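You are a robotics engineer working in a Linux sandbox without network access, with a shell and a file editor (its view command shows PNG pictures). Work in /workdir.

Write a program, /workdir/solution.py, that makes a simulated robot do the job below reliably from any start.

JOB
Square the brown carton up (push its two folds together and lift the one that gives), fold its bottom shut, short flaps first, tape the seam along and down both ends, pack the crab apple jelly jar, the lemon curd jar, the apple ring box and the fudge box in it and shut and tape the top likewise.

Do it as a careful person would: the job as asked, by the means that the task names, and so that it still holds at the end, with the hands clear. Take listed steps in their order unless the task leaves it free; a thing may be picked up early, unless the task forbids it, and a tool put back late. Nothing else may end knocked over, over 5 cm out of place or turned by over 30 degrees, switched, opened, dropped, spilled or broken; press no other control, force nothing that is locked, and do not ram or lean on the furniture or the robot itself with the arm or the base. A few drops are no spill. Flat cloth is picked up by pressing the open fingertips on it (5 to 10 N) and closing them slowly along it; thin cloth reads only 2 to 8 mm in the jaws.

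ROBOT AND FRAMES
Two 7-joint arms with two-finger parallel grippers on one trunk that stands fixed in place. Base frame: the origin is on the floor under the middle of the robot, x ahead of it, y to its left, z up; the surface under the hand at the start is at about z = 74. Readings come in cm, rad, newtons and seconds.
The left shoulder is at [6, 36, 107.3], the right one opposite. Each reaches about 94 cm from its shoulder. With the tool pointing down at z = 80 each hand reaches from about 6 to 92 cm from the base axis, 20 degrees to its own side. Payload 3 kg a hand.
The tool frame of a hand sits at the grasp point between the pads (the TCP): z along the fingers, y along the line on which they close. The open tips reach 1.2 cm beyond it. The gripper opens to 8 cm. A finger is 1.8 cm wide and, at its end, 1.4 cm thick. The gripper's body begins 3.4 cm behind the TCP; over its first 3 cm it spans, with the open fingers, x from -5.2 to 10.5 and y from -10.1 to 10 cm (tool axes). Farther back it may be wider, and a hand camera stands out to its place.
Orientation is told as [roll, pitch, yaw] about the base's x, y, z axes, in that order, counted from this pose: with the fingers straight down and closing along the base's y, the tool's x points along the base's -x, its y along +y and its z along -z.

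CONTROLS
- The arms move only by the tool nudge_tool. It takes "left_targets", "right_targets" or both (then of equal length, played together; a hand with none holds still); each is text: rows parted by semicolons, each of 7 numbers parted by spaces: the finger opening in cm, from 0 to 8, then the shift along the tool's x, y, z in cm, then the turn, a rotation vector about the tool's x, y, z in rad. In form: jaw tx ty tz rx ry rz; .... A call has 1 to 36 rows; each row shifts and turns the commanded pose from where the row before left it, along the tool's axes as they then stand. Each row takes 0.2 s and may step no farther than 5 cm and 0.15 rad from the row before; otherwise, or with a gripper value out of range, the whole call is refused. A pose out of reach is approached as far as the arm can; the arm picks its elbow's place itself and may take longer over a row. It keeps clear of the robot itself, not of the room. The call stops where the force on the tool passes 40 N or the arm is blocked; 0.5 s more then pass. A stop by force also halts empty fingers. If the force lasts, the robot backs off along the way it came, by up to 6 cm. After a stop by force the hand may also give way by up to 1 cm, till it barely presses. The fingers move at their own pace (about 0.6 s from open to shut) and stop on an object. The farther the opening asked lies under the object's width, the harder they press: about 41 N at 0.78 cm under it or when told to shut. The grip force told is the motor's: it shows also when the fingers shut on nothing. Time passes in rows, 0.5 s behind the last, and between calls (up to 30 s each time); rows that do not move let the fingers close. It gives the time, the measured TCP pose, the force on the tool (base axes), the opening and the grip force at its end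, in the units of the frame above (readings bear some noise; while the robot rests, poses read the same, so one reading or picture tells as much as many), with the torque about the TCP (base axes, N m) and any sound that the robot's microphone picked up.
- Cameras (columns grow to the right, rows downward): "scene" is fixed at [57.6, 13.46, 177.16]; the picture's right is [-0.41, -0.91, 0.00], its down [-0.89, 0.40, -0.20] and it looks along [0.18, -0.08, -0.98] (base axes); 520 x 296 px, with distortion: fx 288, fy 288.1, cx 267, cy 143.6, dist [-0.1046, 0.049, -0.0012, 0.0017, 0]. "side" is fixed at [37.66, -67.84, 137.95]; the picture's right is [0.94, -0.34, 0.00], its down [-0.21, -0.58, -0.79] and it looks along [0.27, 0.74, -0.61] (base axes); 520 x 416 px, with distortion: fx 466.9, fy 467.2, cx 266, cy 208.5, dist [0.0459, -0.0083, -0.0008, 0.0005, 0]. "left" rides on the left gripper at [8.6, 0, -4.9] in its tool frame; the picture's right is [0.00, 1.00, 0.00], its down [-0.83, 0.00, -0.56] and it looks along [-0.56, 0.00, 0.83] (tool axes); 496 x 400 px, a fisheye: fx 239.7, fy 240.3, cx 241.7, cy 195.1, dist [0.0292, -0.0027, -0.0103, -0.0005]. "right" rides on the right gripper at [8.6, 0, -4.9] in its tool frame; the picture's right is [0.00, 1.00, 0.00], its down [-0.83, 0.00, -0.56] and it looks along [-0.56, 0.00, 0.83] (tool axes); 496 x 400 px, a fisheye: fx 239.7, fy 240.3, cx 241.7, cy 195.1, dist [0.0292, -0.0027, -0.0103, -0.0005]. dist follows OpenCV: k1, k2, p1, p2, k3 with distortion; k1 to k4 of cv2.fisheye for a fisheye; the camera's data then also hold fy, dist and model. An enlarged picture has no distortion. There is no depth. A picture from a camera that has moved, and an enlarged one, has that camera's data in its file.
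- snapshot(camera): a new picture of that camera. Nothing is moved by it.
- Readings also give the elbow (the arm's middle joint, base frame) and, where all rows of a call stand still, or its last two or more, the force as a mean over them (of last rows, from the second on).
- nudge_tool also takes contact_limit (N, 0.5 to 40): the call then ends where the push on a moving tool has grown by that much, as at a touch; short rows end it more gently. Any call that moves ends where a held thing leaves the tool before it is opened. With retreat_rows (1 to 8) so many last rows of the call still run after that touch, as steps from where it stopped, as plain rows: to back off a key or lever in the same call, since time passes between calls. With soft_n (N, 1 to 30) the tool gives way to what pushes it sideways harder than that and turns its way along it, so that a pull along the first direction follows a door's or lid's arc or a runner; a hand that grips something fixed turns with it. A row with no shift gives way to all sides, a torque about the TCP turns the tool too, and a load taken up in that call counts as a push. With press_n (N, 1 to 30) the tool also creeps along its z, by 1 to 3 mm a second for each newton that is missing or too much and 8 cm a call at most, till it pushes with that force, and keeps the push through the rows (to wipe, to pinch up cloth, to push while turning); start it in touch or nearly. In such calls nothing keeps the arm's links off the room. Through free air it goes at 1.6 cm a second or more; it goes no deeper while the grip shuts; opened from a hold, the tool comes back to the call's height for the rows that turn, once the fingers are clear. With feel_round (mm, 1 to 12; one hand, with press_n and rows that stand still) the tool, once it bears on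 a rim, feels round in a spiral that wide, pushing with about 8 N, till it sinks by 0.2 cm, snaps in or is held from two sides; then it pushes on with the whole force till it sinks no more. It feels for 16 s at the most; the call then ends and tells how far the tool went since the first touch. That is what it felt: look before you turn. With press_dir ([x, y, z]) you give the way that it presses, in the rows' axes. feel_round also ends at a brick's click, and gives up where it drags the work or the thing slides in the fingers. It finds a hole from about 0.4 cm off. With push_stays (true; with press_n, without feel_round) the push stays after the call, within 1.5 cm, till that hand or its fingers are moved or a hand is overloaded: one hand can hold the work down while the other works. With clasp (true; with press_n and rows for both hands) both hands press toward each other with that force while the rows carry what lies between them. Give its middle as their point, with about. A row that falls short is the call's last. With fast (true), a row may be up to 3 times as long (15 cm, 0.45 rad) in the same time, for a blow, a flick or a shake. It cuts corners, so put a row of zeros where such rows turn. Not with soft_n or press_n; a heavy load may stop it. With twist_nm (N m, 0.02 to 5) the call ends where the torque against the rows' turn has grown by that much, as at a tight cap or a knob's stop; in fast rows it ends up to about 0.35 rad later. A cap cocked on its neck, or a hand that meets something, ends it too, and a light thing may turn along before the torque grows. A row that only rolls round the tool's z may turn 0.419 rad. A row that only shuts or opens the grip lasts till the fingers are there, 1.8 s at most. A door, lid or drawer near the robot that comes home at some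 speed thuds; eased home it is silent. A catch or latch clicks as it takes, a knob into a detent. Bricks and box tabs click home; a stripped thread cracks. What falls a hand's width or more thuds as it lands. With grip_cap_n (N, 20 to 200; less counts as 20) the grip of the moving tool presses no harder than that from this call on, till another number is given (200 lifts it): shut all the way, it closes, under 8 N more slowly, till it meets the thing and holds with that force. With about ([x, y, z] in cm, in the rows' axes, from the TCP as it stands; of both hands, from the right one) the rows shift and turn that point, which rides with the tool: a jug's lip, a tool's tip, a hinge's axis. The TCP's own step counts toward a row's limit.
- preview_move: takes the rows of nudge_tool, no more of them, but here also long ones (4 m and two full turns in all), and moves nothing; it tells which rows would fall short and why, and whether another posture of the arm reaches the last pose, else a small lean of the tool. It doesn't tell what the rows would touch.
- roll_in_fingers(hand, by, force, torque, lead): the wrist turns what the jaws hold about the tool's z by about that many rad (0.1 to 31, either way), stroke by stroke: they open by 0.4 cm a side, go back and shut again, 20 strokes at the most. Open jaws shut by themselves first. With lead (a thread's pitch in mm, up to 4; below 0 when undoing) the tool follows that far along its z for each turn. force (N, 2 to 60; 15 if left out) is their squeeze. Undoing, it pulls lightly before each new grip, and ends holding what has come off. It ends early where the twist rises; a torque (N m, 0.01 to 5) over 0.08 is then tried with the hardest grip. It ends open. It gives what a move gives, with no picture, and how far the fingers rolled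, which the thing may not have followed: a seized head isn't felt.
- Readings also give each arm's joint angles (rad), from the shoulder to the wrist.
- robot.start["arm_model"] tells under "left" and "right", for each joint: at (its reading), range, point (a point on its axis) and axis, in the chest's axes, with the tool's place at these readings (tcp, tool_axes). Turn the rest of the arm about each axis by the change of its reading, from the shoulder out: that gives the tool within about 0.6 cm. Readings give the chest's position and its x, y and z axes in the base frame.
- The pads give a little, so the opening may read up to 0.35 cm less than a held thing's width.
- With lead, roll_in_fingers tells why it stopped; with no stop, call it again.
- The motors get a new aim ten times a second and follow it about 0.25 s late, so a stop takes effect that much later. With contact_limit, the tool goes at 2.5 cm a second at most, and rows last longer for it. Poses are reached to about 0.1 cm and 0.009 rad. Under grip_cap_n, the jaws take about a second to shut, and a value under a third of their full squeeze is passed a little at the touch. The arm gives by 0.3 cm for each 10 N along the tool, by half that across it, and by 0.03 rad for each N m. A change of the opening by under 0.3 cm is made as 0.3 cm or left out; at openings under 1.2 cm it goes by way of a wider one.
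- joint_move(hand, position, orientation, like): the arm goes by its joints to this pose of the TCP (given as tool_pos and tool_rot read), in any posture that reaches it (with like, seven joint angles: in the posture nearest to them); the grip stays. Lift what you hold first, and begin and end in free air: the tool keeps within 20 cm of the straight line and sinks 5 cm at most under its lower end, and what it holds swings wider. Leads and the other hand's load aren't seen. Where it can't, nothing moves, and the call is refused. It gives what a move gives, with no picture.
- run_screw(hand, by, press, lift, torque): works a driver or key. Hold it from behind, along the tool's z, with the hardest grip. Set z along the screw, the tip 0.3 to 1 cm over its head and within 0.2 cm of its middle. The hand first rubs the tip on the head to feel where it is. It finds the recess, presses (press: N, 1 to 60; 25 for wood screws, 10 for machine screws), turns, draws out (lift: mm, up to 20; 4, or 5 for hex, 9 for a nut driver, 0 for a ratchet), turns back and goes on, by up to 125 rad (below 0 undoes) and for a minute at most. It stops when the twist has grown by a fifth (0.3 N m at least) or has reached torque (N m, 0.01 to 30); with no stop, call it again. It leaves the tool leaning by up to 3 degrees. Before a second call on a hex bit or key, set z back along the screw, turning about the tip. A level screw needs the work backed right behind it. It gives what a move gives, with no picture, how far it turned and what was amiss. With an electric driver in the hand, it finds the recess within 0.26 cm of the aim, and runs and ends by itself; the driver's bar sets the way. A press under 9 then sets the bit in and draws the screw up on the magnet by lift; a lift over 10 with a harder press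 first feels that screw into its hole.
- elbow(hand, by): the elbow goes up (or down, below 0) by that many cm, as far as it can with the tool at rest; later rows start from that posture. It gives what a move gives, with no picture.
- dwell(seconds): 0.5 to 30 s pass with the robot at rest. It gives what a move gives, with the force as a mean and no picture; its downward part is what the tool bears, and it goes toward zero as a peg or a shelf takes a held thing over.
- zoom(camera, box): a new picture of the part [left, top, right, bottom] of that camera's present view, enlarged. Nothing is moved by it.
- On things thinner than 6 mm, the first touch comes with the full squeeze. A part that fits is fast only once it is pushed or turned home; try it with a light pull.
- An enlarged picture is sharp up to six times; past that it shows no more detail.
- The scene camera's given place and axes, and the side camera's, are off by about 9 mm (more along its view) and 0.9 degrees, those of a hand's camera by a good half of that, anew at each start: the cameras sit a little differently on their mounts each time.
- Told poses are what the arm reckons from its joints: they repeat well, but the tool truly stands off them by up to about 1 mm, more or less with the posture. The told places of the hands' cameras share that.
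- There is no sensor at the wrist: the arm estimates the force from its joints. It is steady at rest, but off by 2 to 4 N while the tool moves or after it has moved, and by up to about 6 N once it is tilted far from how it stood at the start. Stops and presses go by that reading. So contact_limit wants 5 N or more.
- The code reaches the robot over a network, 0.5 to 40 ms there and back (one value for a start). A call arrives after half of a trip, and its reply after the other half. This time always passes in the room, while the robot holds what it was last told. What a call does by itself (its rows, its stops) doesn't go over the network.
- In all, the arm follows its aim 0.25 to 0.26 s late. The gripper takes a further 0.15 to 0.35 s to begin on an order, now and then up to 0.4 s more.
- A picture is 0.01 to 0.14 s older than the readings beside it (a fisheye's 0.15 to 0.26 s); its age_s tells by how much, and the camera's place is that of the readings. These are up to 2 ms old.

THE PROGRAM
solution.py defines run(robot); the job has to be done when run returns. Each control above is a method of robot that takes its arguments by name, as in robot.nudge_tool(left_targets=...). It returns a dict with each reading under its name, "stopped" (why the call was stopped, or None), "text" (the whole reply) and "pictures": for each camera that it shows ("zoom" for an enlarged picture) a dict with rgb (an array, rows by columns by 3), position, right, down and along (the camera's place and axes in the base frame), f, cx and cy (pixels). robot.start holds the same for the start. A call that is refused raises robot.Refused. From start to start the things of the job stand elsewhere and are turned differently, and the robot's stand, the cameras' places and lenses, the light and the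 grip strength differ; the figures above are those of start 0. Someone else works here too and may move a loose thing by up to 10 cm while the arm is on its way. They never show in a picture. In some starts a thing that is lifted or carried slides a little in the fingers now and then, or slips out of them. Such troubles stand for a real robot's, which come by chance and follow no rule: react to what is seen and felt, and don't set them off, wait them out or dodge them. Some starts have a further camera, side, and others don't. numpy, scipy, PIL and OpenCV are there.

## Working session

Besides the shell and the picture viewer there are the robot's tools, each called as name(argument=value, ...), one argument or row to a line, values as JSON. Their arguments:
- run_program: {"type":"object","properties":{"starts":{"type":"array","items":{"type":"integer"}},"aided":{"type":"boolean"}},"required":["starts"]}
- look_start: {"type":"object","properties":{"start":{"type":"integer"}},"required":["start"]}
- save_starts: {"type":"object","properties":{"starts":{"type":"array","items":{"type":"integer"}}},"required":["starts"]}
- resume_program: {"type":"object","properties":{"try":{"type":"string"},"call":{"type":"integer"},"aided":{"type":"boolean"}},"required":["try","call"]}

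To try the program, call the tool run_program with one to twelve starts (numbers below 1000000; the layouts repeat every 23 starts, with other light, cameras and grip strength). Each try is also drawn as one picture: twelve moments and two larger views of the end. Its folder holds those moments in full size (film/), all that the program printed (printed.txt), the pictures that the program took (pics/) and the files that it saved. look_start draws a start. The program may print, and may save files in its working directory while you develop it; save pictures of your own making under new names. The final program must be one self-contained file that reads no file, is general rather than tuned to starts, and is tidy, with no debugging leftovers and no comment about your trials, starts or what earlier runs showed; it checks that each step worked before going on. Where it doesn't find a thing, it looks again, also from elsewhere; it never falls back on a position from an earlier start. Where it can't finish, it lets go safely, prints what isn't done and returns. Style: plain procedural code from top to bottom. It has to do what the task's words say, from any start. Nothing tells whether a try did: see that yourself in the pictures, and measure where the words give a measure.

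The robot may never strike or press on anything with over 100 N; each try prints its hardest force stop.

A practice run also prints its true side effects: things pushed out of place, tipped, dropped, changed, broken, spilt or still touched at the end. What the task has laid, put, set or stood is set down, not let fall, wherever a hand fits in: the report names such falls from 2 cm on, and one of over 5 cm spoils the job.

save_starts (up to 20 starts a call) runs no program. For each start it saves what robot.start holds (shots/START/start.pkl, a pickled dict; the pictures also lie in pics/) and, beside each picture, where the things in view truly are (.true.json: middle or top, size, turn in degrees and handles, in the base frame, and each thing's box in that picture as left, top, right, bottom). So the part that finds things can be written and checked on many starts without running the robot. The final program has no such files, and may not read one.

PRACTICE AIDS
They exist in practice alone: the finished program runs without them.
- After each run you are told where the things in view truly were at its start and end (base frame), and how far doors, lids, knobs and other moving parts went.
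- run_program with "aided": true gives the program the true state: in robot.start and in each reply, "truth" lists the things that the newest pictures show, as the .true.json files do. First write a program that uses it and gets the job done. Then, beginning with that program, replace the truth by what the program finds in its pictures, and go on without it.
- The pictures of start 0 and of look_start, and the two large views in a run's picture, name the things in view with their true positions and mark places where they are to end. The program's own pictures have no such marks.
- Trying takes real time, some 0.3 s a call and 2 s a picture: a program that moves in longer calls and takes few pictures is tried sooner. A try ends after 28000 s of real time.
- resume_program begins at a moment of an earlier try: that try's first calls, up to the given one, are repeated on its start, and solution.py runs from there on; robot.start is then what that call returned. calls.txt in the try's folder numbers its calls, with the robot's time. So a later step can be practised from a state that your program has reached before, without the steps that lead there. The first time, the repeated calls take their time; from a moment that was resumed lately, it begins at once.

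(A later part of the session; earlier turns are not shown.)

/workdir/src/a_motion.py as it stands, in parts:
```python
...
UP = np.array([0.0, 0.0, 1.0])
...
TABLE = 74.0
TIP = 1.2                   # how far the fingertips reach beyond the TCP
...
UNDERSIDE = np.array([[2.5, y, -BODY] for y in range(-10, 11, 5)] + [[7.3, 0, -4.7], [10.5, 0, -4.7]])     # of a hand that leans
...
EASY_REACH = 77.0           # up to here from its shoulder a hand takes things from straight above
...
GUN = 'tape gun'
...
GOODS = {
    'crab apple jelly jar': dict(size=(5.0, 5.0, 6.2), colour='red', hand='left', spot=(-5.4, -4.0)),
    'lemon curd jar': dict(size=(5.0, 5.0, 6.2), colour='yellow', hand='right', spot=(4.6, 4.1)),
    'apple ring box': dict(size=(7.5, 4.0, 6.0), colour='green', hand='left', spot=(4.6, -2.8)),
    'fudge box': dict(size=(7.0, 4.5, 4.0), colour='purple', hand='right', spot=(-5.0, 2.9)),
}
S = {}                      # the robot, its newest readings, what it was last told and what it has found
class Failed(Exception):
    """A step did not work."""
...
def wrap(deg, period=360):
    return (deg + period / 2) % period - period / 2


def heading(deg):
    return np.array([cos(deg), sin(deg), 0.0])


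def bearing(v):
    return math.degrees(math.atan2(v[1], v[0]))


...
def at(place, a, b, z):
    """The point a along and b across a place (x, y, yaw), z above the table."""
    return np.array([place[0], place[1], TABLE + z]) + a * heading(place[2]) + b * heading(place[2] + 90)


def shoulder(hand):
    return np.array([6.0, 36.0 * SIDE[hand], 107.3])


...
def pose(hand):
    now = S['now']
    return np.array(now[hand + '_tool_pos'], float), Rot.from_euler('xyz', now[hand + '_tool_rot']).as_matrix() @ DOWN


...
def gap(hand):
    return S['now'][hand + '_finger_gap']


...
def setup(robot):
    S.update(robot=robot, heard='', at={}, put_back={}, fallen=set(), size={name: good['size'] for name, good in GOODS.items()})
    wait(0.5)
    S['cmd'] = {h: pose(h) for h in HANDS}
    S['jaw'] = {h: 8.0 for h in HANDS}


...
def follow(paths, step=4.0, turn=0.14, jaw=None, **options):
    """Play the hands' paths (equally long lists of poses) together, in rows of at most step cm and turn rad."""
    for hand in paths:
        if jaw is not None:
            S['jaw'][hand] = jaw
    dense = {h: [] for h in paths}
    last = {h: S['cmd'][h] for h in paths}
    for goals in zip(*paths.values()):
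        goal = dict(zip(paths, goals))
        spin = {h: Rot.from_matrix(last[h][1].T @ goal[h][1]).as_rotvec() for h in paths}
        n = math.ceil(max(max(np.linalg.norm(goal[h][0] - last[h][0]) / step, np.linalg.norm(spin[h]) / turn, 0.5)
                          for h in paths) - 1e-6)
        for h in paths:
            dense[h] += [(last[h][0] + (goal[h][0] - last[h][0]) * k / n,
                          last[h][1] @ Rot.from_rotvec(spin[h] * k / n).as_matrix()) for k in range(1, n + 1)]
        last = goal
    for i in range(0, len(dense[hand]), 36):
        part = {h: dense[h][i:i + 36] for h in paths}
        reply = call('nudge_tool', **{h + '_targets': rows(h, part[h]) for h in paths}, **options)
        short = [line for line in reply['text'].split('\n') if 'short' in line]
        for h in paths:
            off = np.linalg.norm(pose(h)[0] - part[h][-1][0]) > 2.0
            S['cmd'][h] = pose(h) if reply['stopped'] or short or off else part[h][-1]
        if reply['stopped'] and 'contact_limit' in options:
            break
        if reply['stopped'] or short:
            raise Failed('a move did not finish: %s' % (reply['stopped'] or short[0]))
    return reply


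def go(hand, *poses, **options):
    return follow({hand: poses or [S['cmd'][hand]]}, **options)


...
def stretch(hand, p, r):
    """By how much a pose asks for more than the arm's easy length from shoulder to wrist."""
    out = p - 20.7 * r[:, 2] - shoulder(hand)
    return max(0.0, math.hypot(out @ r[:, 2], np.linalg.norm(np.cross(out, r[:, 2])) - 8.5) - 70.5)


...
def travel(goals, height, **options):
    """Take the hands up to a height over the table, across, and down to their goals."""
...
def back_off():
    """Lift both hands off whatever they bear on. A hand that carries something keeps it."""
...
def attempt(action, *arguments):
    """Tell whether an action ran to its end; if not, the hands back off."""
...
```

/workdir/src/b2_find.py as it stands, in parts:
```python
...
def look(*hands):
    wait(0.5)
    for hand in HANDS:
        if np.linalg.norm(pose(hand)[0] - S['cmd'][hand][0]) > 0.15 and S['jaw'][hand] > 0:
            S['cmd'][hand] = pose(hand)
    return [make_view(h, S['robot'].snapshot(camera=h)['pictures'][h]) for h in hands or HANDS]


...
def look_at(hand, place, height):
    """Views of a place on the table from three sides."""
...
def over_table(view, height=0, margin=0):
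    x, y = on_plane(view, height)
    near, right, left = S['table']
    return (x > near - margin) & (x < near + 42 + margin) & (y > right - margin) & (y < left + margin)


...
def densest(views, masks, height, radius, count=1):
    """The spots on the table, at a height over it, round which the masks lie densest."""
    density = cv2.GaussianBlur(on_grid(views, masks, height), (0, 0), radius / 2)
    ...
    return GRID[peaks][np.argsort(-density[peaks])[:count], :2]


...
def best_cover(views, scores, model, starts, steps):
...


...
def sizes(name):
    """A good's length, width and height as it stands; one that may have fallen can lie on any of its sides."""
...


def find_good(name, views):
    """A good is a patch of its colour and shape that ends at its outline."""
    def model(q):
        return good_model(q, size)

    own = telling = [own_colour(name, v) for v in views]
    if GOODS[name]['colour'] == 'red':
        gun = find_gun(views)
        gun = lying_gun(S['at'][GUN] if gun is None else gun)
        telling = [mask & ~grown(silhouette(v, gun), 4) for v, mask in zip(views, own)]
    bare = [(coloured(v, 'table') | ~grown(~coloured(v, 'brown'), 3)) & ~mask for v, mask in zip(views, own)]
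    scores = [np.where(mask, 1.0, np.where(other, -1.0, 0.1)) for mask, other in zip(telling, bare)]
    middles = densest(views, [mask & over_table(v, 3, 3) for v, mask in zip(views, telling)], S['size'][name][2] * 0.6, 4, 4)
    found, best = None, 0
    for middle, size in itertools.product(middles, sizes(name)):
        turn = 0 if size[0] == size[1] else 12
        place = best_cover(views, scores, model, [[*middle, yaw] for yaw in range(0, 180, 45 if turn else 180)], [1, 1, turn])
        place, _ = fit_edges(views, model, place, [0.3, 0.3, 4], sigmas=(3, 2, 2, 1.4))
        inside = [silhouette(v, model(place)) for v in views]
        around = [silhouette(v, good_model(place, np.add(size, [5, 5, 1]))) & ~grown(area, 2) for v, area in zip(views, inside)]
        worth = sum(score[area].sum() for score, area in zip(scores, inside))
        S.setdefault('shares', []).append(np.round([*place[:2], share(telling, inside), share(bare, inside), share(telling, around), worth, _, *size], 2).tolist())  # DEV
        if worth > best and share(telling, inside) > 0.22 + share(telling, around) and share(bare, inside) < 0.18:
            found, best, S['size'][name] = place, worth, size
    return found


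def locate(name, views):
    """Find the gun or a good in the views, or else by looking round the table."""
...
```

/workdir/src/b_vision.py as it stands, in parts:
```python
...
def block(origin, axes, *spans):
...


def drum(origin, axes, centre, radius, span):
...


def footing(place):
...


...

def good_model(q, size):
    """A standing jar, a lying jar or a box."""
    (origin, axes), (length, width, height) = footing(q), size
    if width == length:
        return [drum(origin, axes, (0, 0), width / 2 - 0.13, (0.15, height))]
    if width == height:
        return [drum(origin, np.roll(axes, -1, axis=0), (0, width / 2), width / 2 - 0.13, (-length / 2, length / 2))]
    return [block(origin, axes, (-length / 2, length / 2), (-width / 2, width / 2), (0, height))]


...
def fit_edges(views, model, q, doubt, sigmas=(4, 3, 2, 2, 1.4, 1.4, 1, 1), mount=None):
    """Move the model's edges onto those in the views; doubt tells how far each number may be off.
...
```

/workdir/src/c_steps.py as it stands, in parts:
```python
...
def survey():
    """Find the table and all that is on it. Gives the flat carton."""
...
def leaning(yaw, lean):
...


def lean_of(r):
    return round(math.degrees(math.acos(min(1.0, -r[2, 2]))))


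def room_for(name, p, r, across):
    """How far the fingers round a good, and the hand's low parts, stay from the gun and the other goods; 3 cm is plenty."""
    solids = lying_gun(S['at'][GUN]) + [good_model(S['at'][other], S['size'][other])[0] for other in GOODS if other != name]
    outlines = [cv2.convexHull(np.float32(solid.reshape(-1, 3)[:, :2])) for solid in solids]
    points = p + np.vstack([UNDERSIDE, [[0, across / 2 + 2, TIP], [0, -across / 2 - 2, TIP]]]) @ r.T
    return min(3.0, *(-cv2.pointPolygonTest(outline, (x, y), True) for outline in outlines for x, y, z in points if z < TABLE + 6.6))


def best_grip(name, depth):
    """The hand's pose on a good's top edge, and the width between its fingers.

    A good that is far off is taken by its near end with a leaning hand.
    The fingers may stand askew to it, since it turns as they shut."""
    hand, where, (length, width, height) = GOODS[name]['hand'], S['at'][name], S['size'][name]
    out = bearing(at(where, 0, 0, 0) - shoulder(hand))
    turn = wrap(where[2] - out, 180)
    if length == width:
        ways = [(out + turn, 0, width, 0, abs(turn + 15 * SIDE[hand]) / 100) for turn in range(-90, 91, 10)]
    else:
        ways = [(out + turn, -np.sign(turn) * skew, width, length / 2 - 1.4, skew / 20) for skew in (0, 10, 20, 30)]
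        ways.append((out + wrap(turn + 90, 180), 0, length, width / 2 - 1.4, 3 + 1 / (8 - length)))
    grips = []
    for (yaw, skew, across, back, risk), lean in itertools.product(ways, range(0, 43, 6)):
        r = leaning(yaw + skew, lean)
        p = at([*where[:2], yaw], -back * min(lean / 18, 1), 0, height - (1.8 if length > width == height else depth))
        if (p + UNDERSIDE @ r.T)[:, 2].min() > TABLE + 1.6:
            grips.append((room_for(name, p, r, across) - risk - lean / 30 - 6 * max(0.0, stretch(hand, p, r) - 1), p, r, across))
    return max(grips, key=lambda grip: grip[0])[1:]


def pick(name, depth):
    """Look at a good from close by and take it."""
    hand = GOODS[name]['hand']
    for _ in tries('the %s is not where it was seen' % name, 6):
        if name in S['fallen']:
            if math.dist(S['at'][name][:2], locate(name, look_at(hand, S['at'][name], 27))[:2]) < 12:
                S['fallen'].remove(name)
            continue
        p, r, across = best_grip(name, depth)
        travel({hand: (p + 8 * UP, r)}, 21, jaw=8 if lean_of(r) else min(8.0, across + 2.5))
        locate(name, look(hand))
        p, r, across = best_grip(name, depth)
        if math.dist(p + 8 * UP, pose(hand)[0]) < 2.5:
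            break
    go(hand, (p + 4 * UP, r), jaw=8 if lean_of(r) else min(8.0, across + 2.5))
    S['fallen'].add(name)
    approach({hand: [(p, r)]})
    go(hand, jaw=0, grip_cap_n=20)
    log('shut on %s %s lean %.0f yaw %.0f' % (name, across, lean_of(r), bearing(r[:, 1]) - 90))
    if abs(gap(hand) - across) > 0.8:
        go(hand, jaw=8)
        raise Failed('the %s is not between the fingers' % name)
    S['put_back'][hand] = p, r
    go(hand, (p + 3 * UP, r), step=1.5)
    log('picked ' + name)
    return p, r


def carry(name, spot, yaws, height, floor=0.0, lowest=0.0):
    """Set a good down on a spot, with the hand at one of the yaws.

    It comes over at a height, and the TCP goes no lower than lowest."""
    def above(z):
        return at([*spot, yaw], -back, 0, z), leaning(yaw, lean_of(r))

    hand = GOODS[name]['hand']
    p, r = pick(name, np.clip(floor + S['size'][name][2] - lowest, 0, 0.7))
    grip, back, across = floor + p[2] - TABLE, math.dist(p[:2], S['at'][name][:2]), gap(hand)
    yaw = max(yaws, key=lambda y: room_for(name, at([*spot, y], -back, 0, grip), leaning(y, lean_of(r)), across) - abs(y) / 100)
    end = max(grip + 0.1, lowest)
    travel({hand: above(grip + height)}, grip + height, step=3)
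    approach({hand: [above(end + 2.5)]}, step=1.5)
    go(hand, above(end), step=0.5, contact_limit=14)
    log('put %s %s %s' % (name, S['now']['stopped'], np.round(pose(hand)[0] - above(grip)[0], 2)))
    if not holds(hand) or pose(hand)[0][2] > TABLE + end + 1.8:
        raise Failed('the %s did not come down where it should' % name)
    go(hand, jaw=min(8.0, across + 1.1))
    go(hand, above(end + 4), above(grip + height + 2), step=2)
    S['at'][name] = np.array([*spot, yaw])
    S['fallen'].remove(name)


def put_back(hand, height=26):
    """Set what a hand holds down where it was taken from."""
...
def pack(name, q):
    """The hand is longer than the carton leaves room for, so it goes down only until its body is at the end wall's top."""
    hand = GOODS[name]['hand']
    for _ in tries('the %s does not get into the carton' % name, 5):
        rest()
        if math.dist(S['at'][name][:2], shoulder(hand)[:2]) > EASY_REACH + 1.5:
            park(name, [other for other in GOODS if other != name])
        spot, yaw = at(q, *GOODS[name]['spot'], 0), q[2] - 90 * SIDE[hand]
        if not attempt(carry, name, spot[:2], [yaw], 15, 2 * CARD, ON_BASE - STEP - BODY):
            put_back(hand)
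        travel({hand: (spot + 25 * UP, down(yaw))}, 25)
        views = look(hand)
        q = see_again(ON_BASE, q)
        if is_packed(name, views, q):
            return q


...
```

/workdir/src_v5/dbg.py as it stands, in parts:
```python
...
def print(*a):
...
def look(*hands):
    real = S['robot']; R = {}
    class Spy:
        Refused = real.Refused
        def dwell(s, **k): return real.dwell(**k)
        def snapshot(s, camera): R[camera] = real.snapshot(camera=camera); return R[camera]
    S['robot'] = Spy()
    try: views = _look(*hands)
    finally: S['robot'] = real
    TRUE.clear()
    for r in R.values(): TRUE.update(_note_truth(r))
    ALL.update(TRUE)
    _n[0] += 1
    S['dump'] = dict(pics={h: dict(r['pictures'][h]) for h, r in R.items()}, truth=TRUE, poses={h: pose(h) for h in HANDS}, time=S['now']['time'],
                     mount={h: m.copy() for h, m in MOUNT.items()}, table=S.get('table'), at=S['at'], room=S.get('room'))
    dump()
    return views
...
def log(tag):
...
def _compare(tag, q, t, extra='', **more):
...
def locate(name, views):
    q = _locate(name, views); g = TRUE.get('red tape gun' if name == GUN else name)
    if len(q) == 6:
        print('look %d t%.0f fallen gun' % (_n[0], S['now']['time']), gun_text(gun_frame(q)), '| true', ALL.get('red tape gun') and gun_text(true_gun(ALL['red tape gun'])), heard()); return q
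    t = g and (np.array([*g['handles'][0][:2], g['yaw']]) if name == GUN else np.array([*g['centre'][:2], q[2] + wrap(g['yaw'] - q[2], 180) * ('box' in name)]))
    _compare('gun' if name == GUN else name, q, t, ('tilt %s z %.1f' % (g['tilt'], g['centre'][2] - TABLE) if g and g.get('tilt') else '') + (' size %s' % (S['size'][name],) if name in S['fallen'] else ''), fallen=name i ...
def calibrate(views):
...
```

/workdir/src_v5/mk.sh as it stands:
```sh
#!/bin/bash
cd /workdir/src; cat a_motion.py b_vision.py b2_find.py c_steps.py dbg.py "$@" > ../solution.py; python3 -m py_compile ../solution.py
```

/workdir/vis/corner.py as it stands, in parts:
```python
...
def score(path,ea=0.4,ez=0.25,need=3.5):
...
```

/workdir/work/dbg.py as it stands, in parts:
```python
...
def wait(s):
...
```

View /tmp/a.png

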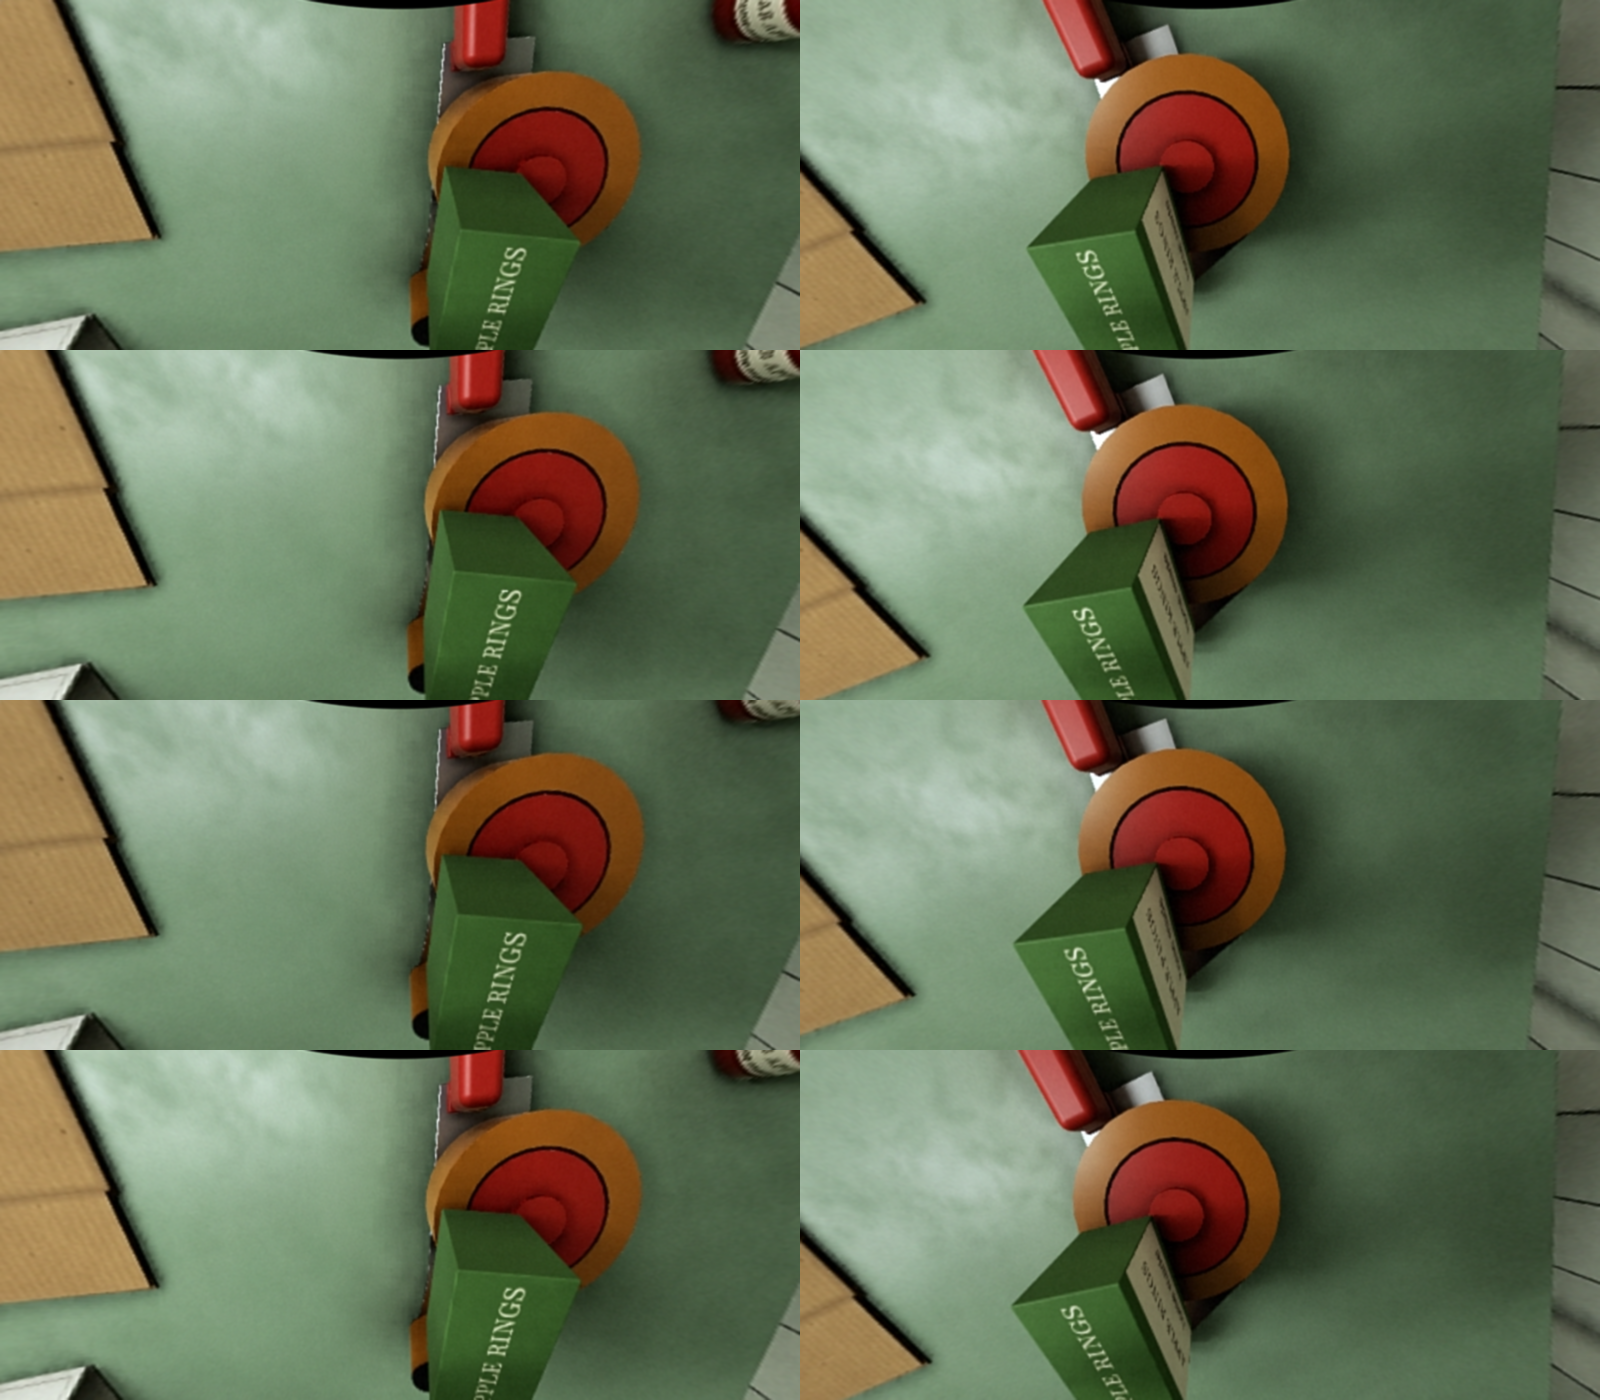

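```bash
cd /workdir/src && python3 - <<'P'
def sub(f, pairs):
    s=open(f).read()
    for a,b in pairs:
        assert s.count(a)==1,(f,a)
        s=s.replace(a,b)
    open(f,'w').write(s)
sub('b_vision.py',[
('''def good_model(q, size):
    """A standing jar, a lying jar or a box."""
    (origin, axes), (length, width, height) = footing(q), size
    if width == length:
        return [drum(origin, axes, (0, 0), width / 2 - 0.13, (0.15, height))]
    if width == height:
        return [drum(origin, np.roll(axes, -1, axis=0), (0, width / 2), width / 2 - 0.13, (-length / 2, length / 2))]
    return [block(origin, axes, (-length / 2, length / 2), (-width / 2, width / 2), (0, height))]
''','''def good_frame(q, height):
    """A good's middle and tilt. If it rests on something, its place goes on with its lift, roll and pitch."""
    lift, roll, pitch = [*q[3:], 0, 0, 0][:3]
    return at(q, 0, 0, height / 2 + lift), Rot.from_rotvec(roll * heading(q[2]) + pitch * heading(q[2] + 90), degrees=True).as_matrix()


def good_model(q, size):
    """A standing jar, a lying jar or a box."""
    (length, width, height), (middle, tilt) = size, good_frame(q, size[2])
    axes = footing(q)[1] @ tilt.T
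    if width == length:
        return [drum(middle, axes, (0, 0), width / 2 - 0.13, (0.15 - height / 2, height / 2))]
    if width == height:
        return [drum(middle, np.roll(axes, -1, axis=0), (0, 0), width / 2 - 0.13, (-length / 2, length / 2))]
    return [block(middle, axes, *[(-side / 2, side / 2) for side in size])]
''')])
sub('b2_find.py',[
('''    middles = densest(views, [mask & over_table(v, 3, 3) for v, mask in zip(views, telling)], S['size'][name][2] * 0.6, 4, 4)
    found, best = None, 0
    for middle, size in itertools.product(middles, sizes(name)):
        turn = 0 if size[0] == size[1] else 12
        place = best_cover(views, scores, model, [[*middle, yaw] for yaw in range(0, 180, 45 if turn else 180)], [1, 1, turn])
        place, _ = fit_edges(views, model, place, [0.3, 0.3, 4], sigmas=(3, 2, 2, 1.4))
''','''    masks = [mask & over_table(v, 3, 3) for v, mask in zip(views, telling)]
    middles = [(middle, lift) for lift in ((0, 1, 5) if name in S['fallen'] else (0,))
               for middle in densest(views, masks, lift + S['size'][name][2] * 0.6, 4, 2 if lift else 4)]
    found, best = None, 0
    for (middle, lift), size in itertools.product(middles, sizes(name)):
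        turn, roll = 0 if size[0] == size[1] else 12, 0 if size[1] == size[2] else 12
        count = 6 if lift else 3
        starts = [[*middle, yaw, lift, 0, 0][:count] for yaw in range(0, 180, 45 if turn else 180)]
        place = best_cover(views, scores, model, starts, [1, 1, turn, 1, roll, 12][:count])
        place, _ = fit_edges(views, model, place, [0.3, 0.3, 4, 0.3, roll / 3 + 0.01, 4][:count], sigmas=(3, 2, 2, 1.4))
'''),
("""        worth = sum(score[area].sum() for score, area in zip(scores, inside))
""","""        worth = sum(score[area].sum() for score, area in zip(scores, inside)) * (0.93 if lift else 1)
"""),
])
sub('c_steps.py',[
('''    outlines = [cv2.convexHull(np.float32(solid.reshape(-1, 3)[:, :2])) for solid in solids]
    points = p + np.vstack([UNDERSIDE, [[0, across / 2 + 2, TIP], [0, -across / 2 - 2, TIP]]]) @ r.T
    return min(3.0, *(-cv2.pointPolygonTest(outline, (x, y), True) for outline in outlines for x, y, z in points if z < TABLE + 6.6))
''','''    outlines = [(cv2.convexHull(np.float32(solid.reshape(-1, 3)[:, :2])), solid[..., 2].max()) for solid in solids]
    points = p + np.vstack([UNDERSIDE, [[0, across / 2 + 2, TIP], [0, -across / 2 - 2, TIP]]]) @ r.T
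    return min([3.0] + [-cv2.pointPolygonTest(outline, (x, y), True) for outline, top in outlines for x, y, z in points if z < top + 1.3])
'''),
('''    """The hand's pose on a good's top edge, and the width between its fingers.
''','''    """The hand's pose on a good's top edge, the width between its fingers, and its hold: how far back, how high and at what lean.
'''),
('''    turn = wrap(where[2] - out, 180)
''','''    turn, (middle, tilt) = wrap(where[2] - out, 180), good_frame(where, height)
'''),
('''        r = leaning(yaw + skew, lean)
        p = at([*where[:2], yaw], -back * min(lean / 18, 1), 0, height - (1.8 if length > width == height else depth))
        if (p + UNDERSIDE @ r.T)[:, 2].min() > TABLE + 1.6:
            grips.append((room_for(name, p, r, across) - risk - lean / 30 - 6 * max(0.0, stretch(hand, p, r) - 1), p, r, across))
''','''        hold = back * min(lean / 18, 1), height - (1.8 if length > width == height else depth), lean
        p, r = middle + tilt @ ((hold[1] - height / 2) * UP - hold[0] * heading(yaw)), tilt @ leaning(yaw + skew, lean)
        if (p + UNDERSIDE @ r.T)[:, 2].min() > TABLE + 1.6:
            merit = room_for(name, p, r, across) - risk - lean / 30 - 6 * max(0.0, stretch(hand, p, r) - 1)
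            grips.append((merit, p, r, across, hold))
    if not grips:
        raise Failed('the hand has no room at the %s' % name)
'''),
('''        if name in S['fallen']:
            if math.dist(S['at'][name][:2], locate(name, look_at(hand, S['at'][name], 27))[:2]) < 12:
                S['fallen'].remove(name)
            continue
        p, r, across = best_grip(name, depth)
        travel({hand: (p + 8 * UP, r)}, 21, jaw=8 if lean_of(r) else min(8.0, across + 2.5))
        locate(name, look(hand))
        p, r, across = best_grip(name, depth)
        if math.dist(p + 8 * UP, pose(hand)[0]) < 2.5:
            break
    go(hand, (p + 4 * UP, r), jaw=8 if lean_of(r) else min(8.0, across + 2.5))
''','''        if name in S['fallen']:
            if math.dist(S['at'][name][:2], locate(name, look_at(hand, S['at'][name], 30))[:2]) < 12:
                S['fallen'].remove(name)
            continue
        p, r, across, hold = best_grip(name, depth)
        travel({hand: (p + 8 * UP, r)}, 21, jaw=8 if hold[2] else min(8.0, across + 2.5))
        if len(S['at'][name]) > 3:
            break
        locate(name, look(hand))
        p, r, across, hold = best_grip(name, depth)
        if math.dist(p + 8 * UP, pose(hand)[0]) < 2.5 and name not in S['fallen']:
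            break
    go(hand, (p + 4 * good_frame(S['at'][name], 0)[1] @ UP, r), jaw=8 if hold[2] else min(8.0, across + 2.5))
'''),
('''    log('picked ' + name)
    return p, r
''','''    log('picked ' + name)
    return hold
'''),
('''        return at([*spot, yaw], -back, 0, z), leaning(yaw, lean_of(r))
''','''        return at([*spot, yaw], -back, 0, z), leaning(yaw, lean)
'''),
('''    p, r = pick(name, np.clip(floor + S['size'][name][2] - lowest, 0, 0.7))
    grip, back, across = floor + p[2] - TABLE, math.dist(p[:2], S['at'][name][:2]), gap(hand)
    yaw = max(yaws, key=lambda y: room_for(name, at([*spot, y], -back, 0, grip), leaning(y, lean_of(r)), across) - abs(y) / 100)
''','''    back, grip, lean = pick(name, np.clip(floor + S['size'][name][2] - lowest, 0, 0.7))
    grip, across = grip + floor, gap(hand)
    yaw = max(yaws, key=lambda y: room_for(name, at([*spot, y], -back, 0, grip), leaning(y, lean), across) - abs(y) / 100)
'''),
('''    log('shut on %s %s lean %.0f yaw %.0f' % (name, across, lean_of(r), bearing(r[:, 1]) - 90))
''','''    log('shut on %s %s lean %.0f yaw %.0f' % (name, across, hold[2], bearing(r[:, 1]) - 90))
'''),
('''def lean_of(r):
    return round(math.degrees(math.acos(min(1.0, -r[2, 2]))))


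''',''),
('''        if math.dist(S['at'][name][:2], shoulder(hand)[:2]) > EASY_REACH + 1.5:
''','''        if math.dist(S['at'][name][:2], shoulder(hand)[:2]) > EASY_REACH + 1.5:
'''),
])
sub('dbg.py',[
("    if len(q) == 6:\n","    if len(q) == 6 and name == GUN:\n"),
("    _compare('gun' if name == GUN else name, q, t,","    if g and len(q) == 6: t = np.array([*t, g['centre'][2] - TABLE - S['size'][name][2] / 2, *q[4:]])\n    _compare('gun' if name == GUN else name, q, t,"),
("table=S.get('table'), at=S['at'],","table=S.get('table'), at=dict(S['at']), size=dict(S['size']),"),
])
P
grep -n lean_of *.py | grep -v "^t"
cat > t21.py <<'P'


def drop(name, u, v, height, turn):
    hand = GOODS[name]['hand']
    back, grip, lean = pick(name, 0.7)
    gun = S['at'][GUN]
    travel({hand: (at(gun, u, v, grip + height), leaning(turn, lean))}, grip + max(8, height), step=3)
    go(hand, jaw=8); wait(1.0)
    back_off()
    print('DROP', name, u, v, height)


def run(robot):
    setup(robot)
    survey()
    chance = np.random.default_rng(int(S['now']['left_tool_pos'][0] * 100))
    home = {n: S['at'][n][:2].copy() for n in GOODS}
    lost = set()
    for k in range(DROPS):
        name = ('apple ring box', 'crab apple jelly jar')[k % 2]
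        if name in lost: continue
        u, v = chance.uniform(2, 20), chance.uniform(-4, 6)
        if not attempt(drop, name, u, v, chance.choice([8, 8, 15]), chance.uniform(-50, 30)): put_back('left'); continue
        for n in range(3):
            if attempt(carry, name, home[name], range(-60, 61, 20), 8): print('RECOVERED', name, n); break
            put_back('left')
        else:
            print('LOST', name); lost.add(name)
DROPS = 10
P
./mk.sh t21.py
```

```text
(no output)
```

run_program(
  starts=[205,211],
  aided=true,
)

```text
start 205: the program ran to its end; ended at 636 s after 452 calls; force stops 0; side effects: none; picture: runs/091_start205/film.png
truly, at the start (base frame, cm): brown carton middle [70.2, 6.6, 74.2], turned -95.0 degrees; crab apple jelly jar middle [62.6, 26.8, 77.1], turned -55.0 degrees; brown carton inside top [66.0, 7.0, 81.8], turned -95.0 degrees; lemon curd jar middle [72.3, -21.7, 77.1], turned -8.0 degrees; apple ring box middle [72.0, 23.1, 77.0], turned 6.0 degrees; fudge box middle [85.0, -29.5, 76.0], turned 177.0 degrees; brown carton left bottom flap middle [62.3, 10.3, 74.8], turned to 0.0 degrees (shut 90.0, open 0.0); brown carton front bottom flap middle [61.6, 7.3, 74.2], turned to 0.0 degrees (shut 90.0, open 0.0); brown carton left wall middle [70.5, 9.6, 74.8], turned to 2.0 degrees (shut 90.0, open 0.0); red tape gun middle [71.9, 43.2, 76.9], turned -4.0 degrees; brown carton back bottom flap middle [60.4, -7.6, 75.1], turned to 0.0 degrees (shut 90.0, open 0.0); brown carton left top flap middle [78.7, 8.9, 74.8], turned to 0.0 degrees (shut 90.0, open 0.0); brown carton front top flap middle [78.8, 5.9, 74.2], turned to 0.0 degrees (shut 90.0, open 0.0)
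truly, at the end (base frame, cm): brown carton middle [70.2, 6.6, 74.2], turned -95.0 degrees; crab apple jelly jar middle [62.1, 53.8, 76.5], turned -157.0 degrees; brown carton inside top [66.0, 7.0, 81.8], turned -95.0 degrees; lemon curd jar middle [72.3, -21.7, 77.1], turned -8.0 degrees; apple ring box middle [72.0, 23.1, 76.0], turned 180.0 degrees; fudge box middle [85.0, -29.5, 76.0], turned 177.0 degrees; brown carton left wall middle [70.5, 9.6, 74.8], turned to 2.0 degrees (shut 90.0, open 0.0); brown carton left top flap middle [78.7, 8.9, 74.8], turned to 0.0 degrees (shut 90.0, open 0.0); brown carton left bottom flap middle [62.3, 10.3, 74.8], turned to 0.0 degrees (shut 90.0, open 0.0); brown carton front top flap middle [78.8, 5.9, 74.2], turned to 0.0 degrees (shut 90.0, open 0.0); red tape gun middle [71.7, 43.1, 76.9], turned -4.0 degrees; brown carton front bottom flap middle [61.6, 7.3, 74.2], turned to 0.0 degrees (shut 90.0, open 0.0); brown carton back wall middle [69.0, -8.3, 75.1], turned to 178.0 degrees (shut 90.0, open 0.0); brown carton back top flap middle [77.6, -9.1, 75.1], turned to 0.0 degrees (shut 90.0, open 0.0); brown carton back bottom flap middle [60.4, -7.6, 75.1], turned to 0.0 degrees (shut 90.0, open 0.0); brown carton right wall middle [68.7, -11.4, 74.4], turned to 2.0 degrees (shut 90.0, open 0.0)
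truly, parts that move: brown carton left bottom flap turns from 90 (shut) to 0 (open) degrees: 0 at the start, 0 to 0 on the way, 0 at the end; brown carton front bottom flap turns from 90 (shut) to 0 (open) degrees: 0 at the start, 0 to 0 on the way, 0 at the end; brown carton left wall turns from 90 (shut) to 0 (open) degrees: 2 at the start, 2 to 2 on the way, 2 at the end; brown carton back bottom flap turns from 90 (shut) to 0 (open) degrees: 0 at the start, 0 to 0 on the way, 0 at the end; brown carton left top flap turns from 90 (shut) to 0 (open) degrees: 0 at the start, 0 to 0 on the way, 0 at the end; brown carton front top flap turns from 90 (shut) to 0 (open) degrees: 0 at the start, 0 to 0 on the way, 0 at the end; brown carton right bottom flap turns from 90 (shut) to 0 (open) degrees: -0 at the start, -0 to -0 on the way, -0 at the end; brown carton right wall turns from 90 (shut) to 0 (open) degrees: 2 at the start, 2 to 2 on the way, 2 at the end
t106 Trouble: the apple ring box is not to be found
t357 Trouble: the crab apple jelly jar is not to be found
t420 Trouble: the crab apple jelly jar is not to be found

start 211: the program ran to its end; ended at 387 s after 256 calls; force stops 0; side effects: none; picture: runs/091_start211/film.png
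truly, at the start (base frame, cm): crab apple jelly jar middle [62.3, 26.0, 77.1], turned -99.0 degrees; brown carton inside top [68.8, 7.5, 81.8], turned -90.0 degrees; lemon curd jar middle [77.6, -30.7, 77.1], turned 172.0 degrees; apple ring box middle [74.1, 24.9, 77.0], turned 61.0 degrees; fudge box middle [72.2, -22.8, 76.0], turned 150.0 degrees; brown carton right bottom flap middle [64.8, -10.5, 74.4], turned to -0.0 degrees (shut 90.0, open 0.0); brown carton back bottom flap middle [64.4, -7.5, 75.1], turned to 0.0 degrees (shut 90.0, open 0.0); brown carton left bottom flap middle [64.8, 10.5, 74.8], turned to 0.0 degrees (shut 90.0, open 0.0); brown carton right wall middle [73.0, -10.6, 74.4], turned to 2.0 degrees (shut 90.0, open 0.0); brown carton back wall middle [73.0, -7.5, 75.1], turned to 178.0 degrees (shut 90.0, open 0.0); brown carton front bottom flap middle [64.4, 7.5, 74.2], turned to 0.0 degrees (shut 90.0, open 0.0); brown carton right top flap middle [81.2, -10.5, 74.4], turned to -0.0 degrees (shut 90.0, open 0.0); brown carton back top flap middle [81.6, -7.5, 75.1], turned to 0.0 degrees (shut 90.0, open 0.0); brown carton left wall middle [73.0, 10.5, 74.8], turned to 2.0 degrees (shut 90.0, open 0.0); red tape gun middle [72.9, 38.8, 76.9], turned 0.0 degrees; brown carton left top flap middle [81.2, 10.5, 74.8], turned to 0.0 degrees (shut 90.0, open 0.0)
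truly, at the end (base frame, cm): brown carton middle [73.0, 7.5, 74.2], turned -90.0 degrees; crab apple jelly jar middle [87.5, 47.8, 76.5], turned -67.0 degrees; brown carton inside top [68.8, 7.5, 81.8], turned -90.0 degrees; lemon curd jar middle [77.6, -30.7, 77.1], turned 172.0 degrees; apple ring box middle [74.2, 24.9, 76.0], turned -180.0 degrees; fudge box middle [72.2, -22.8, 76.0], turned 150.0 degrees; red tape gun middle [72.9, 38.8, 76.9], turned 0.0 degrees; brown carton left wall middle [73.0, 10.5, 74.8], turned to 2.0 degrees (shut 90.0, open 0.0); brown carton left top flap middle [81.2, 10.5, 74.8], turned to 0.0 degrees (shut 90.0, open 0.0); brown carton left bottom flap middle [64.8, 10.5, 74.8], turned to 0.0 degrees (shut 90.0, open 0.0); brown carton front top flap middle [81.6, 7.5, 74.2], turned to 0.0 degrees (shut 90.0, open 0.0); brown carton front bottom flap middle [64.4, 7.5, 74.2], turned to 0.0 degrees (shut 90.0, open 0.0); brown carton back wall middle [73.0, -7.5, 75.1], turned to 178.0 degrees (shut 90.0, open 0.0); brown carton back top flap middle [81.6, -7.5, 75.1], turned to 0.0 degrees (shut 90.0, open 0.0); brown carton back bottom flap middle [64.4, -7.5, 75.1], turned to 0.0 degrees (shut 90.0, open 0.0); brown carton right wall middle [73.0, -10.6, 74.4], turned to 2.0 degrees (shut 90.0, open 0.0)
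truly, parts that move: brown carton right bottom flap turns from 90 (shut) to 0 (open) degrees: -0 at the start, -0 to -0 on the way, -0 at the end; brown carton back bottom flap turns from 90 (shut) to 0 (open) degrees: 0 at the start, 0 to 0 on the way, 0 at the end; brown carton left bottom flap turns from 90 (shut) to 0 (open) degrees: 0 at the start, 0 to 0 on the way, 0 at the end; brown carton right wall turns from 90 (shut) to 0 (open) degrees: 2 at the start, 2 to 2 on the way, 2 at the end; brown carton back wall turns from 90 (shut) to 0 (open) degrees: 178 at the start, 178 to 178 on the way, 178 at the end; brown carton front bottom flap turns from 90 (shut) to 0 (open) degrees: 0 at the start, 0 to 0 on the way, 0 at the end; brown carton right top flap turns from 90 (shut) to 0 (open) degrees: -0 at the start, -0 to -0 on the way, -0 at the end; brown carton back top flap turns from 90 (shut) to 0 (open) degrees: 0 at the start, 0 to 0 on the way, 0 at the end
t30 Trouble: stopped in row 2 (left hand): the held thing left the tool; the commanded pose is
t95 Trouble: the crab apple jelly jar is not between the fingers
t124 Trouble: the crab apple jelly jar is not between the fingers
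```

```bash
cd /workdir; for s in 205 211; do echo == $s; grep -E "DROP|RECOV|LOST|Trouble|size " runs/091_start$s/log.txt | sed 's/ apple ring box//; s/ crab apple jelly jar//; s/a move did not finish: //' | cut -c1-150; done
```

```text
== 205
DROP 4.4636519646239945 1.4685647909319517 15
look 7 t51 [67.0, 48.3, 174.2] err [-0.0, -1.7, 2.2] tilt 90 z 2.0 size (7.5, 6.0, 4.0) 
Trouble: the is not to be found
look 22 t124 [67.2, 49.9, -9.0] err [0.2, -0.1, -1.0] tilt 90 z 2.0 size (7.5, 6.0, 4.0) 
RECOVERED 1
DROP 18.883793801679165 5.36359200832708 8
look 27 t180 [84.1, 47.0, 25.7] err [-0.7, -0.7, 0.0] tilt 90 z 2.5 size (6.2, 5.0, 5.0) 
look 30 t193 [83.8, 47.1, 25.2] err [-1.0, -0.6, 0.0] tilt 90 z 2.5 size (6.2, 5.0, 5.0) 
RECOVERED 0
DROP 18.06288713437788 2.849563191629401 15
look 35 t247 [92.0, 45.5, 41.6] err [0.3, 0.0, -0.4] tilt 90 z 2.0 size (7.5, 6.0, 4.0) 
look 38 t260 [91.8, 45.4, 41.4] err [0.1, -0.1, -0.6] tilt 90 z 2.0 size (7.5, 6.0, 4.0) 
RECOVERED 0
DROP 10.346391226079321 2.71439799676448 8
Trouble: the is not to be found
Trouble: the is not to be found
Trouble: the is not to be found
LOST
Trouble: the is not between the fingers
look 80 t517 [66.2, 25.3, -35.8] err [0.0, 0.0, 0.2] tilt 90 z 2.0 size (7.5, 6.0, 4.0) 
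DROP 2.086206820278293 -3.2459595040453557 8
look 84 t550 [63.3, 30.7, -8.5] err [0.1, -0.0, -0.5] tilt 90 z 2.0 size (7.5, 6.0, 4.0) 
RECOVERED 0
DROP 6.36961082171638 0.6177851774456649 8
look 89 t602 [68.7, 42.5, -45.9, 5.4, 4.9, -4.4] err [0.1, 0.1, 0.1, 0.2, 0.0, 0.0] tilt 96 z 7.2 size (7.5, 6.0, 4.0) 
look 92 t615 [68.7, 42.4, 133.8, 5.2, -7.4, 4.4] err [0.1, -0.0, -0.2, 0.0, 0.0, 0.0] tilt 96 z 7.2 size (7.5, 6.0, 4.0) 
RECOVERED 0
== 211
Trouble: stopped in row 2 (left hand): the held thing left the tool; the commanded pose is now the measured one
DROP 18.883793801679165 5.36359200832708 8
look 8 t70 [87.5, 45.6, 32.8] err [-0.7, -0.6, 0.0] tilt 90 z 2.5 size (6.2, 5.0, 5.0) 
look 11 t83 [88.4, 46.3, 28.9] err [0.2, 0.1, 0.0] tilt 90 z 2.5 size (6.2, 5.0, 5.0) 
Trouble: the is not between the fingers
look 15 t111 [88.3, 46.6, 27.4] err [0.2, 0.0, 0.0] tilt 90 z 2.5 size (6.2, 5.0, 5.0) 
Trouble: the is not between the fingers
look 19 t141 [88.6, 46.0, 27.0] err [0.2, 0.1, 0.0] tilt 90 z 2.5 size (6.2, 5.0, 5.0) 
Trouble: the is not between the fingers
LOST
look 23 t171 [74.2, 25.0, 59.6] err [0.1, 0.0, -0.4]  size (7.5, 4.0, 6.0) 
DROP 18.06288713437788 2.849563191629401 15
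look 27 t204 [90.8, 40.0, -20.2] err [0.4, 0.1, 83.8] tilt 90 z 3.7 size (6.0, 4.0, 7.5)  thud
look 30 t218 [90.5, 40.0, -22.6] err [0.1, 0.1, 81.4] tilt 90 z 3.7 size (6.0, 4.0, 7.5) 
RECOVERED 0
DROP 10.346391226079321 2.71439799676448 8
look 35 t270 [73.2, 39.4, 165.4, 6.3, 23.6, -2.2] err [0.1, -0.6, -5.6, 0.6, 0.0, 0.0] tilt 85 z 9.4 size (6.0, 4.0, 7.5) 
look 38 t286 [73.2, 40.0, -28.9, 5.8, 1.5, -5.8] err [0.1, -0.0, -19.9, 0.1, 0.0, 0.0] tilt 85 z 9.4 size (6.0, 4.0, 7.5) 
RECOVERED 0
Trouble: stopped in row 5 (left hand): the held thing left the tool; the commanded pose is now the measured one
look 42 t331 [75.8, 26.1, -5.7] err [0.1, -0.0, -89.7] tilt 90 z 3.7 size (6.0, 4.0, 7.5) 
DROP 2.086206820278293 -3.2459595040453557 8
look 46 t364 [66.1, 26.5, 112.2] err [0.1, 0.1, -0.8] tilt 90 z 2.0 size (7.5, 6.0, 4.0) 
RECOVERED 0
```

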